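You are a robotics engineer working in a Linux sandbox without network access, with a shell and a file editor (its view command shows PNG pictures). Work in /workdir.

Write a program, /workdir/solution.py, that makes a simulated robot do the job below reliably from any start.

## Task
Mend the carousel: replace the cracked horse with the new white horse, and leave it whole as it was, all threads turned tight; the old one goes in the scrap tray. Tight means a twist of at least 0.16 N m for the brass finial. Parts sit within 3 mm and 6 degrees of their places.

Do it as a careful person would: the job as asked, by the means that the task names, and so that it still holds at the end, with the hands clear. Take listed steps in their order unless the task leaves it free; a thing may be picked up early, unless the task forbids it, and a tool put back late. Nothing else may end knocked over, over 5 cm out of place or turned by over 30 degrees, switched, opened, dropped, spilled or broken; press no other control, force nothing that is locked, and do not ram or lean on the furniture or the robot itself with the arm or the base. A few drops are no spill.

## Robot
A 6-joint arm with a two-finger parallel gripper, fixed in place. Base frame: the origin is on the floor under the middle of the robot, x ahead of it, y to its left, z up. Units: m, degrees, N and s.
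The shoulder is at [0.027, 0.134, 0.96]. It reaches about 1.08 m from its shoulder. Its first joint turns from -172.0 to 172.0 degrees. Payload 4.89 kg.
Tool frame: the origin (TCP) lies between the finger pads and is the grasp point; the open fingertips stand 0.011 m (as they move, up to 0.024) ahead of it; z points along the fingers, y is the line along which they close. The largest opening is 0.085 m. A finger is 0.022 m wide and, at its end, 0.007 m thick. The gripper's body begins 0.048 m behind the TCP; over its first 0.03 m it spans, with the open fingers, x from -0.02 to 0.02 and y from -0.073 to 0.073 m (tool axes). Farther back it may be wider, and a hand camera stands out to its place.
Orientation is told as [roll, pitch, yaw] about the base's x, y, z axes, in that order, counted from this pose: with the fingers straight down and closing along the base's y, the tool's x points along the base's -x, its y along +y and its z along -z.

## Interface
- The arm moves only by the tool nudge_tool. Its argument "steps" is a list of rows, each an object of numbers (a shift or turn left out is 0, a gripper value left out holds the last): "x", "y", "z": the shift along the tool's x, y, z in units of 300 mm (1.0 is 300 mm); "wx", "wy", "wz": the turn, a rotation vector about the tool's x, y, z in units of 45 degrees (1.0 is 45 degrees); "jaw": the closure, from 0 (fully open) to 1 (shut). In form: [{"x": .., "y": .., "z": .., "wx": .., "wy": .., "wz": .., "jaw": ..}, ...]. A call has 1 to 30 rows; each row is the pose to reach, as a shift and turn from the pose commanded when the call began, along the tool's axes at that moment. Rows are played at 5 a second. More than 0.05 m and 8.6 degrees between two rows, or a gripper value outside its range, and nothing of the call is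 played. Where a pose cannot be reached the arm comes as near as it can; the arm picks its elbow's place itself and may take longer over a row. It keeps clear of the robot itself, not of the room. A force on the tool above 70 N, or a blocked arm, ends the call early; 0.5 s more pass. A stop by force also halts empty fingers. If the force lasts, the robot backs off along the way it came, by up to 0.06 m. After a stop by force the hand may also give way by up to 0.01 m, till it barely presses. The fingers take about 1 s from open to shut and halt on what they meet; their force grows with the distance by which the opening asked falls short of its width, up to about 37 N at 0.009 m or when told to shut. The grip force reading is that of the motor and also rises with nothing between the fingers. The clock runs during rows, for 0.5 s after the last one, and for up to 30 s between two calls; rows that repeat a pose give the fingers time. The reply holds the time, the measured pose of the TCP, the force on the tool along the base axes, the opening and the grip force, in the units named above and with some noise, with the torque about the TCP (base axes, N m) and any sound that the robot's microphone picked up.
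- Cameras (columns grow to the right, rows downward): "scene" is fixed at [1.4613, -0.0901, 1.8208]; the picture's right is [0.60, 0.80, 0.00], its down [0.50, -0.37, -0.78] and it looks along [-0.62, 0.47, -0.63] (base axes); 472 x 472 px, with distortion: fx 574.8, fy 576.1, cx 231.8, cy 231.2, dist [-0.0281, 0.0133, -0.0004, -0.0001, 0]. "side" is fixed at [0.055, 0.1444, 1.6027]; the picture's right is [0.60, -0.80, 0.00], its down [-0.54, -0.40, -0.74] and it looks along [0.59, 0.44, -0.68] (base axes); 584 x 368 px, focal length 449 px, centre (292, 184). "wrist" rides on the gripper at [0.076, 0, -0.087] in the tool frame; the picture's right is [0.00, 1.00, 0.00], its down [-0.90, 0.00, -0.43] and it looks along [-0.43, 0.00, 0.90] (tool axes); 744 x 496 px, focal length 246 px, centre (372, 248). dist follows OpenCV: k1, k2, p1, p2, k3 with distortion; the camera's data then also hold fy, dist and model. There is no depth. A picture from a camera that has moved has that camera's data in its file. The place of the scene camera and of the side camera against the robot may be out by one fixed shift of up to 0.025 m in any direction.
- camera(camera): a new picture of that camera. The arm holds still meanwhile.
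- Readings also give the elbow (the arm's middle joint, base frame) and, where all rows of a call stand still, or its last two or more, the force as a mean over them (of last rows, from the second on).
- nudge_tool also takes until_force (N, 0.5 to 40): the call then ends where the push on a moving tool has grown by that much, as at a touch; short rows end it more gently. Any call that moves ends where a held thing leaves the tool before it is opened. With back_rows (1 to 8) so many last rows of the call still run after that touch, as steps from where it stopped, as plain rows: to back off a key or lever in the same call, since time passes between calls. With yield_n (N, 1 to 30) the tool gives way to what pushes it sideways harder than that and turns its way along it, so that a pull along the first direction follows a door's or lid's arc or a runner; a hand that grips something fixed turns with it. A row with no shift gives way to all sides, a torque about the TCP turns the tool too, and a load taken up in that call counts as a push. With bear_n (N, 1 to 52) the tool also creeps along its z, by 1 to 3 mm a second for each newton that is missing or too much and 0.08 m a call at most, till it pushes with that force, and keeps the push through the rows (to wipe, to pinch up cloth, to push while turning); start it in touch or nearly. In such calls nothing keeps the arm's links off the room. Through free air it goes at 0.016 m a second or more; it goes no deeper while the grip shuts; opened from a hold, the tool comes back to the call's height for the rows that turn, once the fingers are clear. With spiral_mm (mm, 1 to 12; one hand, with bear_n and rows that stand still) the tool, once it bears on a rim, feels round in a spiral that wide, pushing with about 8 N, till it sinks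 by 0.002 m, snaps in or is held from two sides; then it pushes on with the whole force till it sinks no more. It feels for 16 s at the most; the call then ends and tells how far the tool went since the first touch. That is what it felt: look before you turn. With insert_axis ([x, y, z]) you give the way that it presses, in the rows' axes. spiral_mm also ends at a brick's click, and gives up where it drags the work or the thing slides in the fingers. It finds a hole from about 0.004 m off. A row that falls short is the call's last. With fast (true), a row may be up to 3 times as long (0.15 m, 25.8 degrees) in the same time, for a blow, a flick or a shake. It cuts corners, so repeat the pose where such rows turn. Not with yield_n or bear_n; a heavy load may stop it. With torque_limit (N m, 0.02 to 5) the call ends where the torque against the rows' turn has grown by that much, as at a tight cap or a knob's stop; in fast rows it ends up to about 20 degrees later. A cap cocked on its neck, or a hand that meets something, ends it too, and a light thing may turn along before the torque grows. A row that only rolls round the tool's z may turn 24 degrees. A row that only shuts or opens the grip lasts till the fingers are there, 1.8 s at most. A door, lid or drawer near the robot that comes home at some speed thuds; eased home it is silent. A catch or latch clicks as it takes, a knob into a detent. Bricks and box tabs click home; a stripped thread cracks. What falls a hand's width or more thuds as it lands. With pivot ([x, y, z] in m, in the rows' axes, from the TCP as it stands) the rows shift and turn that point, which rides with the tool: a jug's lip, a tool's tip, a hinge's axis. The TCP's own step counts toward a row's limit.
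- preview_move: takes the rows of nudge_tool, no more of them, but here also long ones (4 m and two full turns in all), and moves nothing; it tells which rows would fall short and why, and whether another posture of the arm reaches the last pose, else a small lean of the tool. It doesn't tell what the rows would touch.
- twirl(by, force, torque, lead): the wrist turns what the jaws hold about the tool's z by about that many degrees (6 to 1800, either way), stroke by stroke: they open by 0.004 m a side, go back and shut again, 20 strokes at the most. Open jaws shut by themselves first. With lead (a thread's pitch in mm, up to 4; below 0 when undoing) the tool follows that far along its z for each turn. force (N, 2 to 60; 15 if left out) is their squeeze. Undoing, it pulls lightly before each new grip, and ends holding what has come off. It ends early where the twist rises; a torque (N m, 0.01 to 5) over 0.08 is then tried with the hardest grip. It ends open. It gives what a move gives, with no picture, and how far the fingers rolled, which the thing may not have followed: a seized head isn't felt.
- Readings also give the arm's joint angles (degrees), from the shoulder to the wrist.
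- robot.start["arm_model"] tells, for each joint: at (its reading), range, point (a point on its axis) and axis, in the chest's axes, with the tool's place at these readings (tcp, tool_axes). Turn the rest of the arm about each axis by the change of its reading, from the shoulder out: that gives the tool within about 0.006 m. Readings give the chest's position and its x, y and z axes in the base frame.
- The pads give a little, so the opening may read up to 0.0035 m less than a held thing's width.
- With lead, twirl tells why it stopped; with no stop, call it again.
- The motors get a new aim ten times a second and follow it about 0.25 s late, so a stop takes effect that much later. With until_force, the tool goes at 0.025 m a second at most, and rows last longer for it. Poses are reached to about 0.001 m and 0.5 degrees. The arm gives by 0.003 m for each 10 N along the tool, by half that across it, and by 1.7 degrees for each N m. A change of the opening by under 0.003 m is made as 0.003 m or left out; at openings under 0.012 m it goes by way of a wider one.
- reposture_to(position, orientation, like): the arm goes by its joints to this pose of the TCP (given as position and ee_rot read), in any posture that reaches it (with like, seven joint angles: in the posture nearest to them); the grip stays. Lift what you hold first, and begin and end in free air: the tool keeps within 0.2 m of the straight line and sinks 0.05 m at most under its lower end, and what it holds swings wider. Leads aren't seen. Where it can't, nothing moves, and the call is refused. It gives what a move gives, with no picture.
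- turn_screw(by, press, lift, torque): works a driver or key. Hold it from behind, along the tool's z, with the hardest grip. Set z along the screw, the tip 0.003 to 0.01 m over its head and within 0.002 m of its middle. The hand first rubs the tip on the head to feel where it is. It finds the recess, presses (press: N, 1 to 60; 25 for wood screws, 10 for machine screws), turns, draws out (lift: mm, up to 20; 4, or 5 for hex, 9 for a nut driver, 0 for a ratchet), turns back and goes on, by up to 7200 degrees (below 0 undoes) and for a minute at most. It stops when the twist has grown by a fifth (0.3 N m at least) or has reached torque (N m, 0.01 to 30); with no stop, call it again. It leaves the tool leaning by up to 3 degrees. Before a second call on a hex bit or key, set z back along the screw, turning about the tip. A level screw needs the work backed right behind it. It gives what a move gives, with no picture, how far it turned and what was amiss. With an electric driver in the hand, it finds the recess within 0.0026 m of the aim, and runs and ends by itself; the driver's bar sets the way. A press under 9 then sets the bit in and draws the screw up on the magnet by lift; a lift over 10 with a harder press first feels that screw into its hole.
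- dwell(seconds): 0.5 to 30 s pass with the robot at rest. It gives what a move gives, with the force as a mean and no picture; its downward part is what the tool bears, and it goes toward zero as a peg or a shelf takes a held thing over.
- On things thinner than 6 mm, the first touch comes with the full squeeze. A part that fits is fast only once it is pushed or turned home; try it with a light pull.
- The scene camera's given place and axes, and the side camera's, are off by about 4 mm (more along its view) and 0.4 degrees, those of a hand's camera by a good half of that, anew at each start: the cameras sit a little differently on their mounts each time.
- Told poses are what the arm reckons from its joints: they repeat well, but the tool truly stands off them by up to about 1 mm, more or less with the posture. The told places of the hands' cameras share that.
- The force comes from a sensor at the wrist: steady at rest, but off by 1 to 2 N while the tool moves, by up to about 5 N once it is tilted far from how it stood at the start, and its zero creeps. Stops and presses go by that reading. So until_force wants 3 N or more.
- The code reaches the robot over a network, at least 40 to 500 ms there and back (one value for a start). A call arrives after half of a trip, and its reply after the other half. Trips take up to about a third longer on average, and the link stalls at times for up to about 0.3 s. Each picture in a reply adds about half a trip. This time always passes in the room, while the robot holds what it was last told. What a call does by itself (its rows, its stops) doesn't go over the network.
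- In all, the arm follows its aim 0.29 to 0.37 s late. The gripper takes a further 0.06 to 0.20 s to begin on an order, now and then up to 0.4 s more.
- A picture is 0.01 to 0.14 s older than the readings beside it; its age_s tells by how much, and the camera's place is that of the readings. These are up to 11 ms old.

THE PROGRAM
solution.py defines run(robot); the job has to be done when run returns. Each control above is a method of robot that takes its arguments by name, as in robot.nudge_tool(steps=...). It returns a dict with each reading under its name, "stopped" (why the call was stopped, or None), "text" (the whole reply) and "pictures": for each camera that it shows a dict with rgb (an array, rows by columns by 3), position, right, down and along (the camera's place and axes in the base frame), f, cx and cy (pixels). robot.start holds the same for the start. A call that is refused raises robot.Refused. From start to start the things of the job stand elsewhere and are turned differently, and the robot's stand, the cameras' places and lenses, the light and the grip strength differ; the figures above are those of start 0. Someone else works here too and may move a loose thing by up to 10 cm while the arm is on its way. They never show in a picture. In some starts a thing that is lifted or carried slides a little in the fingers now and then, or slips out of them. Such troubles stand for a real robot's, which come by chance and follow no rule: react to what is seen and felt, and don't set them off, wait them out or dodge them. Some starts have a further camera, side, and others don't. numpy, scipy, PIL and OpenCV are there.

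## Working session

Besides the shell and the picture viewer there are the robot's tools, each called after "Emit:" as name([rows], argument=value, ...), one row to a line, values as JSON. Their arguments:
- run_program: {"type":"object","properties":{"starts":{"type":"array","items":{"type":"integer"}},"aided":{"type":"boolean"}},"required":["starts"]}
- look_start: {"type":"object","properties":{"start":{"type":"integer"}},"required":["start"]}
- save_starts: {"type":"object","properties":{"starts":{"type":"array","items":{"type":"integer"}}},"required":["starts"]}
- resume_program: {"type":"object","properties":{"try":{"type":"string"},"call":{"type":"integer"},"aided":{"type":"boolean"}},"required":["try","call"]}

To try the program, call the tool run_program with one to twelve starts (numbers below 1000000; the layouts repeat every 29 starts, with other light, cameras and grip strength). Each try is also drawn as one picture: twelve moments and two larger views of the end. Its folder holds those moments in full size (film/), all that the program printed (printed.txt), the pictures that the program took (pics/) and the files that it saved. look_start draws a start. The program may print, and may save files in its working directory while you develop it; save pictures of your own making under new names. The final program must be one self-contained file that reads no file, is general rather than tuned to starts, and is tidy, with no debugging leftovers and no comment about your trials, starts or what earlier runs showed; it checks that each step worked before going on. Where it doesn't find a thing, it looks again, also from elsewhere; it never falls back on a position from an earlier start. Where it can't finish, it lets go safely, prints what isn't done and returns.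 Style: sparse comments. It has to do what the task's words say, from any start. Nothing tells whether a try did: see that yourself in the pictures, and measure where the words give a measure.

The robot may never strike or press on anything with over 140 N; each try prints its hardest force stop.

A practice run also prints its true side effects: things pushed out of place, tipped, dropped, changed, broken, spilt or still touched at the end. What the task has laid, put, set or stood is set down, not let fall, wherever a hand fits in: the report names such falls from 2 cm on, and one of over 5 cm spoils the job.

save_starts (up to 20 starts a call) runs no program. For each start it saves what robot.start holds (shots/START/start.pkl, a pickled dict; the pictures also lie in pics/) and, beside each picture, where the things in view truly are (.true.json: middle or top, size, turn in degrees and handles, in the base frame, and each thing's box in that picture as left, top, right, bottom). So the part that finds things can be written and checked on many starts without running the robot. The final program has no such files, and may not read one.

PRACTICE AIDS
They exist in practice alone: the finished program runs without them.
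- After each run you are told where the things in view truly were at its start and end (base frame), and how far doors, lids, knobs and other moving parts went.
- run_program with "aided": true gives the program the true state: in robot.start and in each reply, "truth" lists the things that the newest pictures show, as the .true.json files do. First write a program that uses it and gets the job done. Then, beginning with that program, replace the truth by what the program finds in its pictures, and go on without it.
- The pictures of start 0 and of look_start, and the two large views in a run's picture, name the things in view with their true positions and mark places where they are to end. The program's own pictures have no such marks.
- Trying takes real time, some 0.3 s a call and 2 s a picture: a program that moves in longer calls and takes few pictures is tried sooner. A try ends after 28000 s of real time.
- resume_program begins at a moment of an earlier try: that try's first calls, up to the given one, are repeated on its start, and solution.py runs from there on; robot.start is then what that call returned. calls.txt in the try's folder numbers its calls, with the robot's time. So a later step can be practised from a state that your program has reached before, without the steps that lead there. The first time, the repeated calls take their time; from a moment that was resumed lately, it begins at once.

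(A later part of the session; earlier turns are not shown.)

```bash
cd /workdir; cat src/p3_arm.py src/p4_room.py; cat dev/mc2.py; ls runs | tail -5; ls runs/051*
```

```text
# ---------------------------------------------------------------- the arm

SHOULDER = np.array([0.06, 0.0, 0.96])
ARM_SPAN, ARM_SIDE, WRIST_SIDE, WRIST_STEP, HAND_LENGTH = 0.811, 0.134, 0.127, 0.100, 0.242
ARM_NEAR, ROLL_LIMIT, FULL_OPENING = 0.355, 168.0, 0.085
DOWN = np.diag([-1.0, 1.0, -1.0])


class Trouble(Exception):
    """A step did not work out."""


class Lost(Trouble):
    """A part cannot be found or got at."""


def hand(p, yaw, tilt=0.0):
    """A tool pose: the camera looks towards yaw, and the fingers point that way by tilt."""
    return Pose(p, turned(EZ, yaw) @ turned(EY, -tilt) @ DOWN)


def backed(tool, by):
    return Pose(tool.p - by * tool.R[:, 2], tool.R)


def outward(point):
    return bearing(point - SHOULDER)


def joints(tool):
    """The reach to spare, and the angles of the first and the last joint."""
    wrist = tool.p - HAND_LENGTH * tool.R[:, 2] - SHOULDER
    first = bearing(wrist) - np.degrees(np.arcsin(ARM_SIDE / max(gap(wrist, (0, 0)), ARM_SIDE)))
    across = heading(first + 90)
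    out = unit(np.cross(tool.R[:, 2], across))
    reach = ARM_SPAN - np.linalg.norm(wrist - ARM_SIDE * across - WRIST_STEP * out)
    return reach, first, bearing((-out @ tool.R[:, 0], out @ tool.R[:, 1]))


def spare(tool):
    reach, _, last = joints(tool)
    return min(reach, (ROLL_LIMIT - abs(last)) * MM, gap(backed(tool, HAND_LENGTH).p, SHOULDER) - ARM_NEAR)


def eased(tool, margin=0.004):
    """The same pose, leaning outward as far as it takes to reach it."""
    axis = np.cross(heading(outward(tool.p)), EZ)
    for lean in range(0, 46, 2):
        pose = Pose(tool.p, turned(axis, lean) @ tool.R)
        if joints(pose)[0] > margin:
            break
    return pose


def to_state(tool):
    """Place, swing away from the vertical, and the yaw that the last joint can get to."""
    swing = unit(np.cross(tool.R[:, 2], EZ)) * np.degrees(np.arccos(np.clip(-tool.R[2, 2], -1, 1)))
    yaw = Pose(tool.p, turned(swing, -1) @ tool.R @ DOWN).yaw
    _, first, last = joints(tool)
    return np.r_[tool.p, swing[:2], first - last + wrap(yaw - first + last)]


def from_state(state):
    return Pose(state[:3], turned(np.r_[state[3:5], 0], 1) @ turned(EZ, state[5]) @ DOWN)


def waypoints(poses, pace, swing):
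    states, way = [to_state(pose) for pose in poses], []
    for a, b in zip(states, states[1:]):
        count = int(max(np.linalg.norm((b - a)[:3]) / pace, np.linalg.norm((b - a)[3:]) / swing)) + 1
        way += list(np.linspace(a, b, count + 1)[1:])
    return way


class Arm:
    """Rows count from the commanded pose, which is not told: aim estimates it from the readings."""

    def __init__(self, robot):
        self.robot, self.mount, self.balance = robot, np.zeros(6), np.ones(3)
        self.note(robot.start)

    def note(self, reply, aim=None):
        self.reply, self.width = reply, reply['width']
        self.tool = Pose(reply['position'],
                         Rotation.from_euler('xyz', reply['ee_rot'], degrees=True).as_matrix() @ DOWN)
        if aim is None or reply['stopped'] or not close(aim, self.tool, 0.004, 3):
            self.aim, self.doubt = self.tool, 4.0
        else:
            gain = self.doubt / (1 + self.doubt)
            self.aim, self.doubt = moved(aim, gain * between(aim, self.tool)), gain + 0.1

    def play(self, moves, opening=None, **options):
        """Plays rows of shift (m) and turn (degrees) in the tool's axes. Tells if it was stopped."""
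        jaw = {} if opening is None else {'jaw': 1 - opening / FULL_OPENING}
        scale = np.repeat([0.3, 45.0], 3)
        rows = [dict(zip(('x', 'y', 'z', 'wx', 'wy', 'wz'), (move / scale).tolist()), **jaw) for move in moves]
        aim = None if 'bear_n' in options else moved(self.aim, moves[-1])
        self.note(self.robot.nudge_tool(steps=rows, **options), aim)
        return bool(self.reply['stopped'])

    def follow(self, poses, pace, opening=None, **options):
        start, way = to_state(self.aim), waypoints([self.aim, *poses], pace, 7.5)
        while way:
            part = list(takewhile(lambda state: np.linalg.norm((state - start)[3:]) < 160, way[:29]))
            way, start = way[len(part):], part[-1]
            if self.play([between(self.aim, from_state(state)) for state in part + [start]], opening, **options):
                return True
        return False

    def go(self, *poses, pace=0.04, opening=None):
        goal = eased(poses[-1], -0.002)
        if spare(goal) < -0.004 or not close(goal, poses[-1], 0.001, 7):
            raise Trouble('a pose is out of reach')
        if self.follow([*poses[:-1], goal], pace, opening):
            raise Trouble(self.reply['stopped'])
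        if not close(self.tool, goal, 0.008, 6):
            raise Trouble('the arm fell short')

    def settle(self, pose):
        for _ in range(3):
            if not close(self.tool, eased(pose, -0.002), 0.0006, 0.7):
                self.go(pose, pace=0.015)

    def touch(self, pose, force=3.0, pace=0.002):
        """Moves slowly towards the pose. Tells whether something was met on the way."""
        return self.follow([pose], pace, until_force=force)

    def roll(self, degrees, advance=0.0, step=24.0, **options):
        """Turns about the tool's z; clockwise from above is positive. Tells if it was stopped."""
        count = int(abs(degrees) / step) + 1
        shares = np.minimum(np.arange(1, count + 2) / count, 1)
        return self.play(shares[:, None] * (0, 0, advance, 0, 0, degrees), **options)

    def jaws(self, opening):
        self.play([np.zeros(6)], opening)

    def feel(self, seconds=0.5):
        """The mean force, with the arm at rest."""
        self.note(self.robot.dwell(seconds=seconds), self.aim)
        return np.array(self.reply.get('mean force', self.reply['force']))

    def look(self):
        for _ in range(3):
            self.picture = self.robot.camera(camera='wrist')['pictures']['wrist']
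            if np.linalg.norm(self.tool(CAMERA_AT) - self.picture['position']) < 0.001:
                break
            self.feel()
        return View(self.picture, self.width, self.mount, self.balance)


# ---------------------------------------------------------------- the sideboard
# Obstacles are clouds of points, each the top of something that stands on the sideboard.

TALL = 0.27


def disc(point, radius, height):
    r, angle = np.meshgrid(np.linspace(0, radius, int(radius / 0.015) + 2), np.arange(0, 360, 10))
    return at_height(point, TABLE + height) + (r[..., None] * heading(angle)).reshape(-1, 3)


def slab(pose, half, rim, middle):
    steps = np.linspace(-half, half, int(half / 0.005))
    return pose([(x, y, rim if max(abs(x), abs(y)) == half else middle) for x in steps for y in steps])


def shell(pose, balls):
    ways = np.vstack([np.eye(3), -np.eye(3)])
    return (pose(balls[:, :3])[:, None] + balls[:, None, 3:] * ways).reshape(-1, 3)


def placed(pose, balls):
    return np.c_[pose(balls[:, :3]), balls[:, 3]]


def arm_balls(tool, opening):
    """Balls that enclose the hand, the wrist and the end of the forearm; the first four are the fingertips."""
    half = opening / 2 / MM
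    tips = [(x, side * (half + 3), 18, 6) for x in (-6, 6) for side in (-1, 1)]
    links = [(0, side * y, z, r) for side in (-1, 1)
             for y, z, r in ((half + 4, 0, 11), (half + 12, -20, 20), (half / 2 + 30, -60, 32))]
    body = [(0, 0, -95, 45), (78, 0, -99, 30), (-42, 0, -102, 29), (0, 0, -160, 52), (0, 0, -240, 75)]
    across = heading(joints(tool)[1] + 90)
    bend = backed(tool, HAND_LENGTH).p - WRIST_STEP * unit(np.cross(tool.R[:, 2], across))
    end = bend - WRIST_SIDE * across
    forearm = end + np.outer((0.09, 0.18, 0.27), unit(SHOULDER - end) + 0.15 * EZ)
    return np.vstack([placed(tool, MM * np.array(tips + links + body)), tagged([bend, end], 0.075),
                      tagged(forearm, 0.058)])


def tip_height(tool, opening):
    corners = [(x, side * (opening / 2 + 0.007), fingertips(opening)) for x in (-0.011, 0.011) for side in (-1, 1)]
    return tool(corners)[:, 2].min()


def nearby(balls, obstacles):
    low, high = (balls[:, :3] - balls[:, 3:]).min(0) - 0.03, (balls[:, :2] + balls[:, 3:]).max(0) + 0.03
    return obstacles[(obstacles > low).all(1) & (obstacles[:, :2] < high).all(1)]


def clearance(balls, obstacles):
    apart = balls[:, None, :3] - nearby(balls, obstacles)
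    apart[..., 2] = np.maximum(apart[..., 2], 0)
    return (np.linalg.norm(apart, axis=2) - balls[:, 3:]).min(initial=1.0)


def lift_over(balls, obstacles):
    """By how much the balls must go up, or may come down, to just touch the obstacles."""
    apart = nearby(balls - (0, 0, 1, 0), obstacles) - balls[:, None, :3]
    chord = balls[:, 3:] ** 2 - (apart[..., :2] ** 2).sum(2)
    return (apart[..., 2][chord > 0] + np.sqrt(chord[chord > 0])).max(initial=-1.0)


def ease(tool, obstacles, opening):
    """The smallest margin that the arm has in this pose: to its reach, the top and the obstacles."""
    if tool.R[2, 2] > -0.3:
        return -1.0
    balls = arm_balls(tool, opening)
    margin = min(spare(tool), spare(raised(tool, 0.04)), (balls[4:, 2] - balls[4:, 3]).min() - TABLE)
    return min(margin, clearance(balls, obstacles)) if margin > 0 else -1.0


class Room:
    """What the pictures, taken from above the sideboard, show of its bare top."""

    def __init__(self, views, centre):
        self.chart = Chart(centre, 0.65, 0.005)
        self.blue = np.zeros(self.chart.xy.shape[:2], np.uint8)
        self.known = np.zeros_like(self.blue, bool)
        self.see(*views)
        points = self.chart.xy[self.bare > 0]
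        _, size, angle = cv2.minAreaRect(points.astype(np.float32))
        away = outward(at_height(centre, 0))
        self.facing = away + wrap(angle + 90 * (size[0] > size[1]) - away, 180)
        self.depth = self.chart.xy @ heading(self.facing)[:2]
        self.front, self.back = self.depth[self.bare > 0].min(), self.depth[self.bare > 0].max()

    def see(self, *views):
        for view in views:
            self.blue |= bare_table(*self.chart.look(view, TABLE)) > 0.5
        bare = cv2.medianBlur(self.blue, 3)
        _, labels, stats, _ = cv2.connectedComponentsWithStats(cv2.dilate(bare, np.ones((7, 7))))
        if len(stats) < 2:
            raise Trouble('the sideboard is not seen')
        self.bare = bare * (labels == 1 + stats[1:, cv2.CC_STAT_AREA].argmax())

    def explain(self, point, radius):
        """What hides the top round this point is a known thing."""
        self.known |= self.chart.distance(point) < radius

    def open(self):
        """The cells where a fallen part could lie."""
        near_bare = cv2.dilate(self.bare, np.ones((7, 7))) > 0
        return near_bare | self.known & (self.depth > self.front) & (self.depth < self.back)

    def off_wall(self, tool, balls):
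        """The pose, moved out from the wall until the balls clear it."""
        towards = heading(self.facing)
        excess = (balls[:, :3] @ towards + balls[:, 3]).max() - self.back + 0.01
        return Pose(tool.p - max(excess, 0) * towards, tool.R)

    def free(self, obstacles):
        """For each cell, the radius of bare top round it."""
        bare = self.bare * (self.depth > self.front)
        cells = np.round((obstacles[:, :2] - self.chart.xy[0, 0]) / self.chart.cell).astype(int)
        bare[tuple(np.clip(cells, 0, len(bare) - 1).T[::-1])] = 0
        return cv2.distanceTransform(bare, cv2.DIST_L2, 5) * self.chart.cell

    def obstacles(self):
        """The wall, and whatever else hides the top; that is taken to be tall."""
        wall = (self.depth > self.back - 0.008) & (self.depth < self.back + 0.1)
        unknown = (self.depth > self.front + 0.015) & (self.bare == 0) & ~self.known & (self.depth <= self.back)
        unknown = cv2.morphologyEx(np.uint8(unknown), cv2.MORPH_OPEN, np.ones((3, 3)))
        tops = np.dstack([self.chart.xy, TABLE + np.where(wall, 2.0, TALL * unknown)])[::2, ::2]
        return tops[tops[..., 2] > TABLE]
from dev.mc import *
from dev import wall
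NOW=((0, -40), (0, -55), (180, 30), (180, 42), (0, -20), (180, 0), (0, 0), (0, 30), (180, -20),(180, -40))
MORE=NOW+((180,15),(180,55),(0,-30),(0,-10),(0,15),(0,45),(180,-55))
A0=(0,25,-25,55,-55,90); A1=A0+(12,-12,40,-40,72,-72)
def fam(part,p,floor,pairs,askews):
    pinch=p(part.middle)
    for askew in askews:
        for side,tilt in pairs:
            tool=backed(hand(pinch,p.course+askew+side,tilt),fingertips(part.width)-0.009)
            yield raised(tool,max(floor(pinch)+0.002-tip_height(tool,part.width),0)),part.width
def one(run):
    j=state(run,True); part=j.finial; rows=[]
    for c in cases(j,60):
        p=fin(j,*c); ob=j.obstacles(part)
        r=[best(fam(part,p,j.floor,NOW,A0),ob)]
        for a,b in ((NOW,A1),(MORE,A0),(MORE,A1)):
            r.append(r[0] if r[0]>0.002 else best(fam(part,p,j.floor,a,b),ob))
        rows.append((c[0]-1000*j.centre[0],c[1]-1000*j.centre[1],1000*j.room.back-c[1],*r))
    return rows
if __name__=='__main__':
    run='046_start4046'; j=wall.job(run,(0.424,0.555),14,(0.205,0.565),(0.59,0.492,2))
    V=[View(wall.pic(run,n)[0],0.045) for n in ('291','293','295')]
    j.finial.pose=upright((0.332,0.799,0.8))
    p=j.finial.pose=j.finial.sightings(V,np.array([0.332,0.799,0.81]),j.room,j.floor)[0]; ob=j.obstacles(j.finial)
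    print([round(1000*best(fam(j.finial,p,j.floor,a,b),ob),1) for a,b in ((NOW,A0),(NOW,A1),(MORE,A0),(MORE,A1))])
    with Pool(2) as P: A=np.array(sum(P.map(one,RUNS),[]))
    r=np.hypot(A[:,0],A[:,1])
    for name,m in (('all',r>0),('r<110',r<110),('r 110-150',(r>=110)&(r<150)),('wall<40',A[:,2]<40),('wall 40-80',(A[:,2]>=40)&(A[:,2]<80)),('rest',(r>=150)&(A[:,2]>=80))):
        print(name.ljust(12),m.sum(),'stuck: now, askews, tilts, both',(A[m,3:]<-0.006).mean(0).round(2),' tight',(A[m,3:]<0.002).mean(0).round(2))
051_start5022
051_start5023
051_start5024
051_start5025
051_start5026
runs/051_start5002:
calls.txt
film
film.png
pics
printed.txt
solution.py
v00.pkl
v01.pkl
v02.pkl
v03.pkl
v04.pkl
v05.pkl
v06.pkl
v07.pkl
v08.pkl
v09.pkl
v10.pkl
v100.pkl
v101.pkl
v102.pkl
v103.pkl
v104.pkl
v105.pkl
v106.pkl
v107.pkl
v108.pkl
v109.pkl
v11.pkl
v110.pkl
v111.pkl
v112.pkl
v113.pkl
v114.pkl
v115.pkl
v116.pkl
v117.pkl
v118.pkl
v119.pkl
v12.pkl
v120.pkl
v121.pkl
v122.pkl
v123.pkl
v124.pkl
v125.pkl
v126.pkl
v127.pkl
v128.pkl
v129.pkl
v13.pkl
v130.pkl
v131.pkl
v132.pkl
v133.pkl
v134.pkl
v135.pkl
v14.pkl
v15.pkl
v16.pkl
v17.pkl
v18.pkl
v19.pkl
v20.pkl
v21.pkl
v22.pkl
v23.pkl
v24.pkl
v25.pkl
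v26.pkl
v27.pkl
v28.pkl
v29.pkl
v30.pkl
v31.pkl
v32.pkl
v33.pkl
v34.pkl
v35.pkl
v36.pkl
v37.pkl
v38.pkl
v39.pkl
v40.pkl
v41.pkl
v42.pkl
v43.pkl
v44.pkl
v45.pkl
v46.pkl
v47.pkl
v48.pkl
v49.pkl
v50.pkl
v51.pkl
v52.pkl
v53.pkl
v54.pkl
v55.pkl
v56.pkl
v57.pkl
v58.pkl
v59.pkl
v60.pkl
v61.pkl
v62.pkl
v63.pkl
v64.pkl
v65.pkl
v66.pkl
v67.pkl
v68.pkl
v69.pkl
v70.pkl
v71.pkl
v72.pkl
v73.pkl
v74.pkl
v75.pkl
v76.pkl
v77.pkl
v78.pkl
v79.pkl
v80.pkl
v81.pkl
v82.pkl
v83.pkl
v84.pkl
v85.pkl
v86.pkl
v87.pkl
v88.pkl
v89.pkl
v90.pkl
v91.pkl
v92.pkl
v93.pkl
v94.pkl
v95.pkl
v96.pkl
v97.pkl
v98.pkl
v99.pkl

runs/051_start5004:
calls.txt
film
film.png
pics
printed.txt
solution.py
v00.pkl
v01.pkl
v02.pkl
v03.pkl
v04.pkl
v05.pkl
v06.pkl
v07.pkl
v08.pkl
v09.pkl
v10.pkl
v100.pkl
v101.pkl
v102.pkl
v103.pkl
v104.pkl
v105.pkl
v106.pkl
v107.pkl
v108.pkl
v109.pkl
v11.pkl
v110.pkl
v111.pkl
v112.pkl
v113.pkl
v114.pkl
v115.pkl
v116.pkl
v117.pkl
v118.pkl
v119.pkl
v12.pkl
v120.pkl
v121.pkl
v122.pkl
v123.pkl
v124.pkl
v125.pkl
v126.pkl
v127.pkl
v128.pkl
v129.pkl
v13.pkl
v130.pkl
v131.pkl
v132.pkl
v133.pkl
v134.pkl
v135.pkl
v136.pkl
v137.pkl
v138.pkl
v139.pkl
v14.pkl
v140.pkl
v141.pkl
v142.pkl
v143.pkl
v144.pkl
v145.pkl
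v146.pkl
v147.pkl
v148.pkl
v149.pkl
v15.pkl
v150.pkl
v151.pkl
v152.pkl
v153.pkl
v154.pkl
v155.pkl
v156.pkl
v157.pkl
v158.pkl
v159.pkl
v16.pkl
v160.pkl
v161.pkl
v162.pkl
v163.pkl
v164.pkl
v165.pkl
v166.pkl
v167.pkl
v168.pkl
v169.pkl
v17.pkl
v170.pkl
v171.pkl
v172.pkl
v173.pkl
v174.pkl
v175.pkl
v176.pkl
v177.pkl
v178.pkl
v179.pkl
v18.pkl
v180.pkl
v181.pkl
v182.pkl
v183.pkl
v184.pkl
v185.pkl
v19.pkl
v20.pkl
v21.pkl
v22.pkl
v23.pkl
v24.pkl
v25.pkl
v26.pkl
v27.pkl
v28.pkl
v29.pkl
v30.pkl
v31.pkl
v32.pkl
v33.pkl
v34.pkl
v35.pkl
v36.pkl
v37.pkl
v38.pkl
v39.pkl
v40.pkl
v41.pkl
v42.pkl
v43.pkl
v44.pkl
v45.pkl
v46.pkl
v47.pkl
v48.pkl
v49.pkl
v50.pkl
v51.pkl
v52.pkl
v53.pkl
v54.pkl
v55.pkl
v56.pkl
v57.pkl
v58.pkl
v59.pkl
v60.pkl
v61.pkl
v62.pkl
v63.pkl
v64.pkl
v65.pkl
v66.pkl
v67.pkl
v68.pkl
v69.pkl
v70.pkl
v71.pkl
v72.pkl
v73.pkl
v74.pkl
v75.pkl
v76.pkl
v77.pkl
v78.pkl
v79.pkl
v80.pkl
v81.pkl
v82.pkl
v83.pkl
v84.pkl
v85.pkl
v86.pkl
v87.pkl
v88.pkl
v89.pkl
v90.pkl
v91.pkl
v92.pkl
v93.pkl
v94.pkl
v95.pkl
v96.pkl
v97.pkl
v98.pkl
v99.pkl

runs/051_start5012:
calls.txt
film
film.png
pics
printed.txt
solution.py
v00.pkl
v01.pkl
v02.pkl
v03.pkl
v04.pkl
v05.pkl
v06.pkl
v07.pkl
v08.pkl
v09.pkl
v10.pkl
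v11.pkl
v12.pkl
v13.pkl
v14.pkl
v15.pkl
v16.pkl
v17.pkl
v18.pkl
v19.pkl
v20.pkl
v21.pkl
v22.pkl
v23.pkl
v24.pkl
v25.pkl
v26.pkl
v27.pkl
v28.pkl
v29.pkl
v30.pkl
v31.pkl
v32.pkl
v33.pkl
v34.pkl
v35.pkl
v36.pkl
v37.pkl
v38.pkl
v39.pkl
v40.pkl
v41.pkl
v42.pkl
v43.pkl
v44.pkl
v45.pkl
v46.pkl
v47.pkl
v48.pkl
v49.pkl
v50.pkl
v51.pkl
v52.pkl
v53.pkl
v54.pkl
v55.pkl
v56.pkl
v57.pkl
v58.pkl
v59.pkl
v60.pkl
v61.pkl
v62.pkl
v63.pkl
v64.pkl
v65.pkl
v66.pkl
v67.pkl
v68.pkl
v69.pkl
v70.pkl
v71.pkl
v72.pkl
v73.pkl
v74.pkl
v75.pkl
v76.pkl
v77.pkl
v78.pkl
v79.pkl
v80.pkl
v81.pkl
v82.pkl
v83.pkl
v84.pkl
v85.pkl
v86.pkl
v87.pkl
v88.pkl
v89.pkl
v90.pkl
v91.pkl
v92.pkl
v93.pkl
v94.pkl
v95.pkl
v96.pkl
v97.pkl
v98.pkl
v99.pkl

runs/051_start5020:
calls.txt
film
film.png
pics
printed.txt
solution.py
v00.pkl
v01.pkl
v02.pkl
v03.pkl
v04.pkl
v05.pkl
v06.pkl
v07.pkl
v08.pkl
v09.pkl
v10.pkl
v11.pkl
v12.pkl
v13.pkl
v14.pkl
v15.pkl
v16.pkl
v17.pkl
v18.pkl
v19.pkl
v20.pkl
v21.pkl
v22.pkl
v23.pkl
v24.pkl
v25.pkl
v26.pkl
v27.pkl
v28.pkl
v29.pkl
v30.pkl
v31.pkl
v32.pkl
v33.pkl
v34.pkl
v35.pkl
v36.pkl
v37.pkl
v38.pkl
v39.pkl
v40.pkl
v41.pkl
v42.pkl
v43.pkl
v44.pkl
v45.pkl
v46.pkl
v47.pkl
v48.pkl
v49.pkl
v50.pkl
v51.pkl
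v52.pkl
v53.pkl
v54.pkl
v55.pkl
v56.pkl
v57.pkl
v58.pkl
v59.pkl
v60.pkl
v61.pkl
v62.pkl
v63.pkl
v64.pkl
v65.pkl
v66.pkl

runs/051_start5021:
calls.txt
film
film.png
pics
printed.txt
solution.py
v00.pkl
v01.pkl
v02.pkl
v03.pkl
v04.pkl
v05.pkl
v06.pkl
v07.pkl
v08.pkl
v09.pkl
v10.pkl
v11.pkl
v12.pkl
v13.pkl
v14.pkl
v15.pkl
v16.pkl
v17.pkl
v18.pkl
v19.pkl
v20.pkl
v21.pkl
v22.pkl
v23.pkl
v24.pkl
v25.pkl
v26.pkl
v27.pkl
v28.pkl
v29.pkl
v30.pkl
v31.pkl
v32.pkl
v33.pkl
v34.pkl
v35.pkl
v36.pkl
v37.pkl
v38.pkl
v39.pkl
v40.pkl
v41.pkl
v42.pkl
v43.pkl
v44.pkl
v45.pkl
v46.pkl
v47.pkl
v48.pkl
v49.pkl
v50.pkl
v51.pkl
v52.pkl
v53.pkl
v54.pkl
v55.pkl
v56.pkl
v57.pkl

runs/051_start5022:
calls.txt
film
film.png
pics
printed.txt
solution.py
v00.pkl
v01.pkl
v02.pkl
v03.pkl
v04.pkl
v05.pkl
v06.pkl
v07.pkl
v08.pkl
v09.pkl
v10.pkl
v100.pkl
v101.pkl
v102.pkl
v103.pkl
v104.pkl
v105.pkl
v106.pkl
v107.pkl
v108.pkl
v109.pkl
v11.pkl
v110.pkl
v111.pkl
v112.pkl
v113.pkl
v114.pkl
v115.pkl
v116.pkl
v117.pkl
v118.pkl
v119.pkl
v12.pkl
v120.pkl
v121.pkl
v122.pkl
v123.pkl
v124.pkl
v125.pkl
v126.pkl
v127.pkl
v128.pkl
v129.pkl
v13.pkl
v130.pkl
v131.pkl
v132.pkl
v133.pkl
v134.pkl
v135.pkl
v136.pkl
v137.pkl
v138.pkl
v139.pkl
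v14.pkl
v140.pkl
v141.pkl
v142.pkl
v143.pkl
v144.pkl
v145.pkl
v146.pkl
v147.pkl
v15.pkl
v16.pkl
v17.pkl
v18.pkl
v19.pkl
v20.pkl
v21.pkl
v22.pkl
v23.pkl
v24.pkl
v25.pkl
v26.pkl
v27.pkl
v28.pkl
v29.pkl
v30.pkl
v31.pkl
v32.pkl
v33.pkl
v34.pkl
v35.pkl
v36.pkl
v37.pkl
v38.pkl
v39.pkl
v40.pkl
v41.pkl
v42.pkl
v43.pkl
v44.pkl
v45.pkl
v46.pkl
v47.pkl
v48.pkl
v49.pkl
v50.pkl
v51.pkl
v52.pkl
v53.pkl
v54.pkl
v55.pkl
v56.pkl
v57.pkl
v58.pkl
v59.pkl
v60.pkl
v61.pkl
v62.pkl
v63.pkl
v64.pkl
v65.pkl
v66.pkl
v67.pkl
v68.pkl
v69.pkl
v70.pkl
v71.pkl
v72.pkl
v73.pkl
v74.pkl
v75.pkl
v76.pkl
v77.pkl
v78.pkl
v79.pkl
v80.pkl
v81.pkl
v82.pkl
v83.pkl
v84.pkl
v85.pkl
v86.pkl
v87.pkl
v88.pkl
v89.pkl
v90.pkl
v91.pkl
v92.pkl
v93.pkl
v94.pkl
v95.pkl
v96.pkl
v97.pkl
v98.pkl
v99.pkl

runs/051_start5023:
calls.txt
film
film.png
pics
printed.txt
solution.py
v00.pkl
v01.pkl
v02.pkl
v03.pkl
v04.pkl
v05.pkl
v06.pkl
v07.pkl
v08.pkl
v09.pkl
v10.pkl
v11.pkl
v12.pkl
v13.pkl
v14.pkl
v15.pkl
v16.pkl
v17.pkl
v18.pkl
v19.pkl
v20.pkl
v21.pkl
v22.pkl
v23.pkl
v24.pkl
v25.pkl
v26.pkl
v27.pkl
v28.pkl
v29.pkl
v30.pkl
v31.pkl
v32.pkl
v33.pkl
v34.pkl
v35.pkl
v36.pkl
v37.pkl
v38.pkl
v39.pkl
v40.pkl
v41.pkl
v42.pkl
v43.pkl
v44.pkl
v45.pkl
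v46.pkl
v47.pkl
v48.pkl
v49.pkl
v50.pkl
v51.pkl
v52.pkl
v53.pkl
v54.pkl

runs/051_start5024:
calls.txt
film
film.png
pics
printed.txt
solution.py
v00.pkl
v01.pkl
v02.pkl
v03.pkl
v04.pkl
v05.pkl
v06.pkl
v07.pkl
v08.pkl
v09.pkl
v10.pkl
v11.pkl
v12.pkl
v13.pkl
v14.pkl
v15.pkl
v16.pkl
v17.pkl
v18.pkl
v19.pkl
v20.pkl
v21.pkl
v22.pkl
v23.pkl
v24.pkl
v25.pkl
v26.pkl
v27.pkl
v28.pkl
v29.pkl
v30.pkl
v31.pkl
v32.pkl
v33.pkl
v34.pkl
v35.pkl
v36.pkl
v37.pkl
v38.pkl
v39.pkl
v40.pkl
v41.pkl
v42.pkl
v43.pkl
v44.pkl
v45.pkl
v46.pkl
v47.pkl
v48.pkl
v49.pkl
v50.pkl
v51.pkl
v52.pkl
v53.pkl
v54.pkl
v55.pkl
v56.pkl
v57.pkl
v58.pkl
v59.pkl
v60.pkl
v61.pkl
v62.pkl
v63.pkl
v64.pkl
v65.pkl
v66.pkl
v67.pkl
v68.pkl
v69.pkl
v70.pkl
v71.pkl
v72.pkl
v73.pkl
v74.pkl
v75.pkl
v76.pkl
v77.pkl
v78.pkl
v79.pkl
v80.pkl
v81.pkl
v82.pkl
v83.pkl
v84.pkl
v85.pkl
v86.pkl
v87.pkl
v88.pkl
v89.pkl

runs/051_start5025:
calls.txt
film
film.png
pics
printed.txt
solution.py
v00.pkl
v01.pkl
v02.pkl
v03.pkl
v04.pkl
v05.pkl
v06.pkl
v07.pkl
v08.pkl
v09.pkl
v10.pkl
v11.pkl
v12.pkl
v13.pkl
v14.pkl
v15.pkl
v16.pkl
v17.pkl
v18.pkl
v19.pkl
v20.pkl
v21.pkl
v22.pkl
v23.pkl
v24.pkl
v25.pkl
v26.pkl
v27.pkl
v28.pkl
v29.pkl
v30.pkl
v31.pkl
v32.pkl
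v33.pkl
v34.pkl
v35.pkl
v36.pkl
v37.pkl
v38.pkl
v39.pkl
v40.pkl
v41.pkl
v42.pkl
v43.pkl
v44.pkl
v45.pkl
v46.pkl
v47.pkl
v48.pkl
v49.pkl
v50.pkl
v51.pkl
v52.pkl
v53.pkl
v54.pkl
v55.pkl
v56.pkl
v57.pkl
v58.pkl
v59.pkl
v60.pkl
v61.pkl
v62.pkl
v63.pkl
v64.pkl
v65.pkl
v66.pkl
v67.pkl
v68.pkl
v69.pkl
v70.pkl
v71.pkl

runs/051_start5026:
calls.txt
film
film.png
pics
printed.txt
solution.py
v00.pkl
v01.pkl
v02.pkl
v03.pkl
v04.pkl
v05.pkl
v06.pkl
v07.pkl
v08.pkl
v09.pkl
v10.pkl
v100.pkl
v101.pkl
v102.pkl
v103.pkl
v104.pkl
v105.pkl
v106.pkl
v107.pkl
v108.pkl
v109.pkl
v11.pkl
v110.pkl
v111.pkl
v112.pkl
v113.pkl
v114.pkl
v115.pkl
v116.pkl
v117.pkl
v118.pkl
v119.pkl
v12.pkl
v120.pkl
v121.pkl
v122.pkl
v123.pkl
v124.pkl
v125.pkl
v126.pkl
v127.pkl
v128.pkl
v129.pkl
v13.pkl
v130.pkl
v131.pkl
v132.pkl
v133.pkl
v134.pkl
v135.pkl
v136.pkl
v137.pkl
v138.pkl
v139.pkl
v14.pkl
v140.pkl
v141.pkl
v142.pkl
v143.pkl
v144.pkl
v145.pkl
v146.pkl
v147.pkl
v148.pkl
v149.pkl
v15.pkl
v150.pkl
v151.pkl
v152.pkl
v153.pkl
v154.pkl
v155.pkl
v156.pkl
v157.pkl
v158.pkl
v16.pkl
v17.pkl
v18.pkl
v19.pkl
v20.pkl
v21.pkl
v22.pkl
v23.pkl
v24.pkl
v25.pkl
v26.pkl
v27.pkl
v28.pkl
v29.pkl
v30.pkl
v31.pkl
v32.pkl
v33.pkl
v34.pkl
v35.pkl
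v36.pkl
v37.pkl
v38.pkl
v39.pkl
v40.pkl
v41.pkl
v42.pkl
v43.pkl
v44.pkl
v45.pkl
v46.pkl
v47.pkl
v48.pkl
v49.pkl
v50.pkl
v51.pkl
v52.pkl
v53.pkl
v54.pkl
v55.pkl
v56.pkl
v57.pkl
v58.pkl
v59.pkl
v60.pkl
v61.pkl
v62.pkl
v63.pkl
v64.pkl
v65.pkl
v66.pkl
v67.pkl
v68.pkl
v69.pkl
v70.pkl
v71.pkl
v72.pkl
v73.pkl
v74.pkl
v75.pkl
v76.pkl
v77.pkl
v78.pkl
v79.pkl
v80.pkl
v81.pkl
v82.pkl
v83.pkl
v84.pkl
v85.pkl
v86.pkl
v87.pkl
v88.pkl
v89.pkl
v90.pkl
v91.pkl
v92.pkl
v93.pkl
v94.pkl
v95.pkl
v96.pkl
v97.pkl
v98.pkl
v99.pkl
```

```bash
cd /workdir; for r in runs/051_start5002 runs/051_start5022 runs/051_start5025 runs/051_start5021 runs/051_start5012; do echo == $r; grep -E "^(LAY new|SIGHTINGS new)" $r/printed.txt | sed -E "s/\['v[0-9]+', 'v[0-9]+', 'v[0-9]+'\]//; s/\| .* TRUE/TRUE/" | head -8 | cut -c1-190; done; cat dev/mc.py | head -40; grep -n "def leaning" -A4 src/*.py; grep -n "def course" -B1 -A4 src/*.py
```

```text
== runs/051_start5002
SIGHTINGS new horse  near [612. 549. 810.] 0.74 [600. 524. 807.] lean 90 course -169 TRUE [0.6, 0.523, 0.807] yaw -79.0 tilt 90 z [0.8, 0.815]
SIGHTINGS new horse  near [591. 522. 810.] 0.81 [652. 558. 807.] lean 90 course -169 TRUE [0.652, 0.557, 0.807] yaw -79.0 tilt 90 z [0.8, 0.815]
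LAY new horse [705.3 578.9 804.1] yaw -100.0 lean 80.0 sup -1.00 course 170
SIGHTINGS new horse  near [648. 589. 810.] 0.87 [657. 588. 807.] lean 91 course 169 TRUE [0.657, 0.587, 0.807] yaw -101.0 tilt 90 z [0.8, 0.815]
LAY new horse [705.3 578.9 804.1] yaw -100.0 lean 80.0 sup -1.00 course 170
SIGHTINGS new horse  near [647. 590. 810.] 0.86 [657. 588. 808.] lean 91 course 170 TRUE [0.656, 0.587, 0.807] yaw -100.0 tilt 90 z [0.8, 0.815]
LAY new horse [705.3 578.9 804.1] yaw -100.0 lean 80.0 sup -1.00 course 170
SIGHTINGS new horse  near [647. 589. 810.] 0.83 [657. 587. 807.] lean 90 course 170 TRUE [0.657, 0.586, 0.807] yaw -100.0 tilt 90 z [0.8, 0.815]
== runs/051_start5022
SIGHTINGS new horse  near [549. 529. 810.] 0.83 [573. 485. 813.] lean 103 course -138 TRUE [0.573, 0.485, 0.813] yaw -46.0 tilt 103 z [0.789, 0.838]
SIGHTINGS new horse  near [566. 479. 810.] 0.85 [574. 486. 813.] lean 103 course -137 TRUE [0.574, 0.486, 0.813] yaw -45.0 tilt 103 z [0.789, 0.838]
LAY new horse [720.2 588.3 804.1] yaw -0.0 lean 80.0 sup -1.00 course -90
SIGHTINGS new horse  near [720. 529. 810.] 0.90 [720. 539. 807.] lean 90 course -89 TRUE [0.721, 0.539, 0.807] yaw 0.0 tilt 90 z [0.8, 0.815]
LAY new horse [720.2 588.3 804.1] yaw -0.0 lean 80.0 sup -1.00 course -90
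SIGHTINGS new horse  near [720. 530. 810.] 0.89 [720. 540. 807.] lean 90 course -90 TRUE [0.721, 0.541, 0.807] yaw 0.0 tilt 90 z [0.8, 0.815]
LAY new horse [720.2 588.3 804.1] yaw -0.0 lean 80.0 sup -1.00 course -90
SIGHTINGS new horse  near [721. 529. 810.] 0.90 [721. 539. 807.] lean 90 course -90 TRUE [0.722, 0.54, 0.807] yaw 0.0 tilt 90 z [0.8, 0.815]
== runs/051_start5025
SIGHTINGS new horse  near [514. 581. 810.] 0.71 [612. 485. 807.] lean 90 course -77 TRUE [0.613, 0.485, 0.807] yaw 12.0 tilt 90 z [0.8, 0.815]
SIGHTINGS new horse  near [614. 476. 810.] 0.83 [612. 484. 808.] lean 90 course -78 TRUE [0.613, 0.485, 0.807] yaw 12.0 tilt 90 z [0.8, 0.815]
== runs/051_start5021
== runs/051_start5012
SIGHTINGS new horse  near [686. 572. 810.] 0.88 [712. 576. 808.] lean 90 course -141 TRUE [0.712, 0.578, 0.807] yaw 129.0 tilt 90 z [0.8, 0.815]
LAY new horse [414.6 829.  804.1] yaw 180.0 lean 80.0 sup -1.00 course -90
SIGHTINGS new horse  near [415. 770. 810.] 0.87 [416. 779. 807.] lean 90 course -89 TRUE [0.415, 0.78, 0.807] yaw -179.0 tilt 90 z [0.8, 0.815]
from dev.hard import *
import time
from multiprocessing import Pool
RUNS=['038_start2001','036_start2002','036_start2004','036_start2006','038_start2008','038_start2010','038_start2013','031_start73','031_start75','038_start19','028_start80','036_start1997','038_start2000']
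def cases(j,n,seed=0):
    rng=np.random.default_rng(seed); free=j.room.free(j.obstacles(j.finial)); out=[]
    while len(out)<n:
        xy=j.centre[:2]+rng.uniform((-0.3,-0.4),(0.25,0.4)); c=np.round((xy-j.room.chart.xy[0,0])/0.005).astype(int)
        if free[c[1],c[0]]>0.011 and gap(xy,j.centre)<0.33: out.append((*(xy*1000),rng.choice([123,123,123,90,0]),rng.uniform(-180,180)))
    return out
def best(holds,ob):
    b=-1
    for tool,span in holds:
        e=ease(tool,ob,span+0.014)
        if e>b: b=max(b,min(e,ease(backed(tool,0.03),ob,span+0.014)-0.006*(e<0)*1+0*e if e<0 else ease(backed(tool,0.03),ob,span+0.014)))
        if b>0.002: break
    return b
def wide(part,p,floor,rolls=(0,),askews=(0,12,-12,25,-25,40,-40,55,-55,72,-72,90)):
    pinch=p(part.middle)
    for askew in askews:
        for roll in rolls:
            for side in (0,180):
                for tilt in (0,15,-15,30,-30,42,-42,55,-55):
                    tool=backed(hand(pinch,p.course+askew+side,tilt)@Pose(0*EZ,turned(EX,roll)),fingertips(part.width)-0.009)
                    yield raised(tool,max(floor(pinch)+0.002-tip_height(tool,part.width),0)),part.width
def one(run):
    j=state(run,True); part=j.finial; rows=[]
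    for c in cases(j,60):
        p=fin(j,*c); ob=j.obstacles(part)
        low=ob.copy(); low[(low[:,0]<j.tray.pose.p[0]-0.05)&(abs(low[:,2]-TABLE-TALL)<1e-6),2]=TABLE+0.1
        now=[h for a in part.askews for h in part.holds(p,a,j.floor)]
        r=[best(now,ob)]
        for H,o in ((now,low),(wide(part,p,j.floor),ob),(wide(part,p,j.floor,(0,15,-15)),ob),(wide(part,p,j.floor,(0,15,-15)),low)):
            r.append(r[0] if r[0]>0.002 else best(H,o))
        rows.append((c[0]-1000*j.centre[0],c[1]-1000*j.centre[1],1000*j.room.back-c[1],*r))
    return rows
if __name__=='__main__':
    with Pool(2) as P: A=np.array(sum(P.map(one,RUNS),[]))
    np.save('/tmp/mc.npy',A); r=np.hypot(A[:,0],A[:,1])
    for name,m in (('all',r>0),('r<110',r<110),('r 110-150',(r>=110)&(r<150)),('wall<40',A[:,2]<40),('wall 40-80',(A[:,2]>=40)&(A[:,2]<80)),('rest',(r>=150)&(A[:,2]>=80))):
src/p1_geom.py:67:def leaning(lean, roll=0.0):
src/p1_geom.py-68-    """An attitude: rolled about its own z, then tipped over towards x."""
src/p1_geom.py-69-    return turned(EY, lean) @ turned(EZ, roll)
src/p1_geom.py-70-
src/p1_geom.py-71-
src/p1_geom.py-57-    @property
src/p1_geom.py:58:    def course(self):
src/p1_geom.py-59-        """The bearing towards which it leans."""
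src/p1_geom.py-60-        return bearing(self.R[:, 2])
src/p1_geom.py-61-
src/p1_geom.py-62-
```

```bash
cd /workdir; nproc; head -20 dev/lib.py; echo ---; cat dev/data.py | head -30; echo ---; cat dev/hard.py | head -40; cat dev/build.sh; grep -E "^(LAY (finial|canopy|cracked)|MATCH cracked|SIGHTINGS cracked)" runs/051_start5002/printed.txt | cut -c1-200
```

```text
2
import pickle, glob, json, sys, os
_src = ''.join(open(f).read() for f in sorted(glob.glob('/workdir/src/p*.py')))
exec(compile(_src, 'solution', 'exec'))
from dev.mont import mont
def ld(run, n): return pickle.load(open(f'/workdir/runs/{run}/{n}.pkl', 'rb'))
def view(run, n, mount=None):
    d = ld(run, n); v = View(d['pic'], d['width'], mount, d.get('balance', 1.0)); v.raw = d['pic']['rgb']; v.name = n; v.d = d; return v
def draw(v, model, pose, s=3, size=None, reach=2, flip=True):
    rows = model(pose.inv()(v.eye)); P, tgt, nrm, ok, vis = find_edges(v, rows, pose, reach)
    uv = v.project(P); miss = np.abs(((tgt - uv) * nrm).sum(1))
    c = (uv.min(0) + uv.max(0)) / 2; h = size / 2 if size else (uv.max(0) - uv.min(0)).max() / 2 + 10
    if not size: s = 240 / h
    M = np.array([[s, 0, -(c[0] - h) * s], [0, s, -(c[1] - h) * s]])
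    im = cv2.warpAffine(np.ascontiguousarray(v.raw[..., ::-1]), M, (int(2 * h * s),) * 2, flags=cv2.INTER_CUBIC)
    for p, o, m, vi in zip(uv, ok, miss, vis):
        q = M @ np.r_[p, 1]; cv2.circle(im, (int(q[0] * 8), int(q[1] * 8)), 12, (0, 255, 0) if o and m < 0.9 else (0, 0, 255) if vi else (255, 255, 0), -1, cv2.LINE_AA, 3)
    if flip: im = np.ascontiguousarray(im[::-1, ::-1])
    cv2.putText(im, v.name, (4, 18), 0, 0.6, (0, 255, 255), 2); return im
def ps(p): return '%s yaw %.2f lean %.2f sup %.2f' % (np.round(p.p * 1000, 2), p.yaw, p.lean, getattr(p, 'support', -1))
def views(run, mount=None):
---
from dev.lib import *
import re, ast
KEY = {'canopy': 'striped canopy', 'finial': 'brass finial', 'cracked horse': 'cracked horse', 'new horse': 'white horse'}
def samples(tag, part):
    out=[]
    for d in sorted(glob.glob(f'/workdir/runs/{tag}_*'),key=lambda s:int(s.split('start')[1])):
        run=os.path.basename(d); L=open(d+'/printed.txt').read().split('\n'); cur=None; lastv=None
        for l in L:
            if l.startswith('LOOK'): lastv=l.split()[1]
            if l.startswith('RESULT '+part):
                m=re.match(r'RESULT .* last \[(.*?)\] centre \[(.*?)\] tray \[(.*?)\] (.*)',l)
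                la,c,t=[np.array([float(x) for x in m.group(k).split()]) for k in (1,2,3)]
                cur=dict(run=run,last=la,centre=c,tray=t,true=ast.literal_eval(m.group(4)),over=lastv,near=[]); out.append(cur)
            if l.startswith('DATA '+part): cur['near'].append(l.split()[-1])
    return [s for s in out if s['near']]
def V(run,n): return view(run,n,ld(run,n)['mount'])
def crop(v,p,r,size=200,img=None):
    c=v.project(np.array(p)); d=(np.array(p)-v.eye)@v.axes[2]; h=246*r/d; s=size/2/h
    M=np.array([[s,0,-(c[0]-h)*s],[0,s,-(c[1]-h)*s]])
    im=cv2.warpAffine(np.ascontiguousarray((v.raw if img is None else img)[...,::-1]),M,(size,size),flags=cv2.INTER_CUBIC)[::-1,::-1].copy()
    return im
if __name__=='__main__':
    part=sys.argv[2]; r=float(sys.argv[3]); ims=[]
    for s in samples(sys.argv[1],part):
        for n in ([s['over']]+s['near']+[None]*3)[:4]:
            im=crop(V(s['run'],n),s['true']['centre'],r,160) if n else np.zeros((160,160,3),np.uint8)
            cv2.putText(im,'%s %s t%d'%(s['run'][9:],n,s['true']['tilt']),(2,12),0,0.4,(0,255,255),1); ims.append(im)
    cv2.imwrite('dev/m1.png',mont(ims,8))
---
from dev.bench import *
def state(run,late):
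    j=bench(run)
    if late:
        j.socket=0; j.old.pose=Pose(j.tray.pose.p+0.01*EZ,leaning(90,90)); j.new.pose=socket_pose(j.base.pose,0)
    return j
def fin(j,x,y,lean,course):
    j.finial.pose=j.finial.resting(np.array([x/1000,y/1000,TABLE]),turned(EZ,course)@leaning(lean))
    p=j.finial.pose; p.p[:2]+=np.array([x,y])/1000-p(0.015*EZ)[:2]; return p
CASES=[('022_start10',375,937,121,12),('022_start19',804,543,90,-125),('022_start19',757,569,123,35),('022_start20',583,575,123,125),('022_start23',662,580,123,80),('022_start18',523,691,0,0)]
if __name__=='__main__':
  ims=[]
  for run,*c in CASES:
    j=state(run,True); p=fin(j,*c); ob=j.obstacles(j.finial); best=[]
    for askew in j.finial.askews:
        for k,(tool,span) in enumerate(j.finial.holds(p,askew,j.floor)):
            b=arm_balls(tool,span+0.014); cl=[clearance(b[i:i+1],ob) for i in range(len(b))]
            best.append((round(1000*min(ease(backed(tool,by),ob,span+0.014) for by in (0,0.03))),askew,k,'spare %.0f'%(1000*spare(tool)),'table %.0f'%(1000*((b[4:,2]-b[4:,3]).min()-TABLE)),'ball',int(np.argmin(cl)),round(1000*min(cl))))
    print(run,c); [print('   ',b) for b in sorted(best,reverse=True)[:3]]
    im=np.full((330,450,3),255,np.uint8); T=lambda q:(int((q[0]-0.05)*500),int((1.03-q[1])*500))
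    for q in ob[np.argsort(ob[:,2])]:
        h=min((q[2]-TABLE)/0.27,1); cv2.circle(im,T(q),2,(int(255*(1-h)),100,int(255*h)),-1)
    cv2.circle(im,T(p.p),6,(0,0,0),2); ims.append(im)
  cv2.imwrite('dev/m1.png',mont(ims,3))
#!/bin/bash
# usage: build.sh [extra dev files...]; no args = final program
cd /workdir; cat src/p*.py "$@" > solution.py; python3 -m py_compile solution.py && wc -l solution.py
LAY finial [332.1 754.1 800. ] yaw 103.9 lean 0.0 sup -1.00 course 0
LAY canopy [452.1 784.1 800. ] yaw -45.1 lean 0.0 sup -1.00 course 0
MATCH cracked horse [520.  544.5 840.3] yaw 4.2 lean 0.5 sup 0.82 guess [520.3 544.2 840.6] yaw 3.8 lean 0.0 sup -1.00  TRUE [0.521, 0.544, 0.891] yaw 4.0 tilt 0 z [0.841, 0.942]
LAY cracked horse [289.1 558.  807.1] yaw -15.8 lean 80.0 sup -1.00 course 74
SIGHTINGS cracked horse ['v28', 'v29', 'v30'] near [305. 615. 810.] 0.75 [301. 607. 811.] lean 90 course 76 | 0.75 [301. 607. 811.] lean 90 course 76  TRUE [0.302, 0.607, 0.811] yaw -14.0 tilt 90 z [0
```

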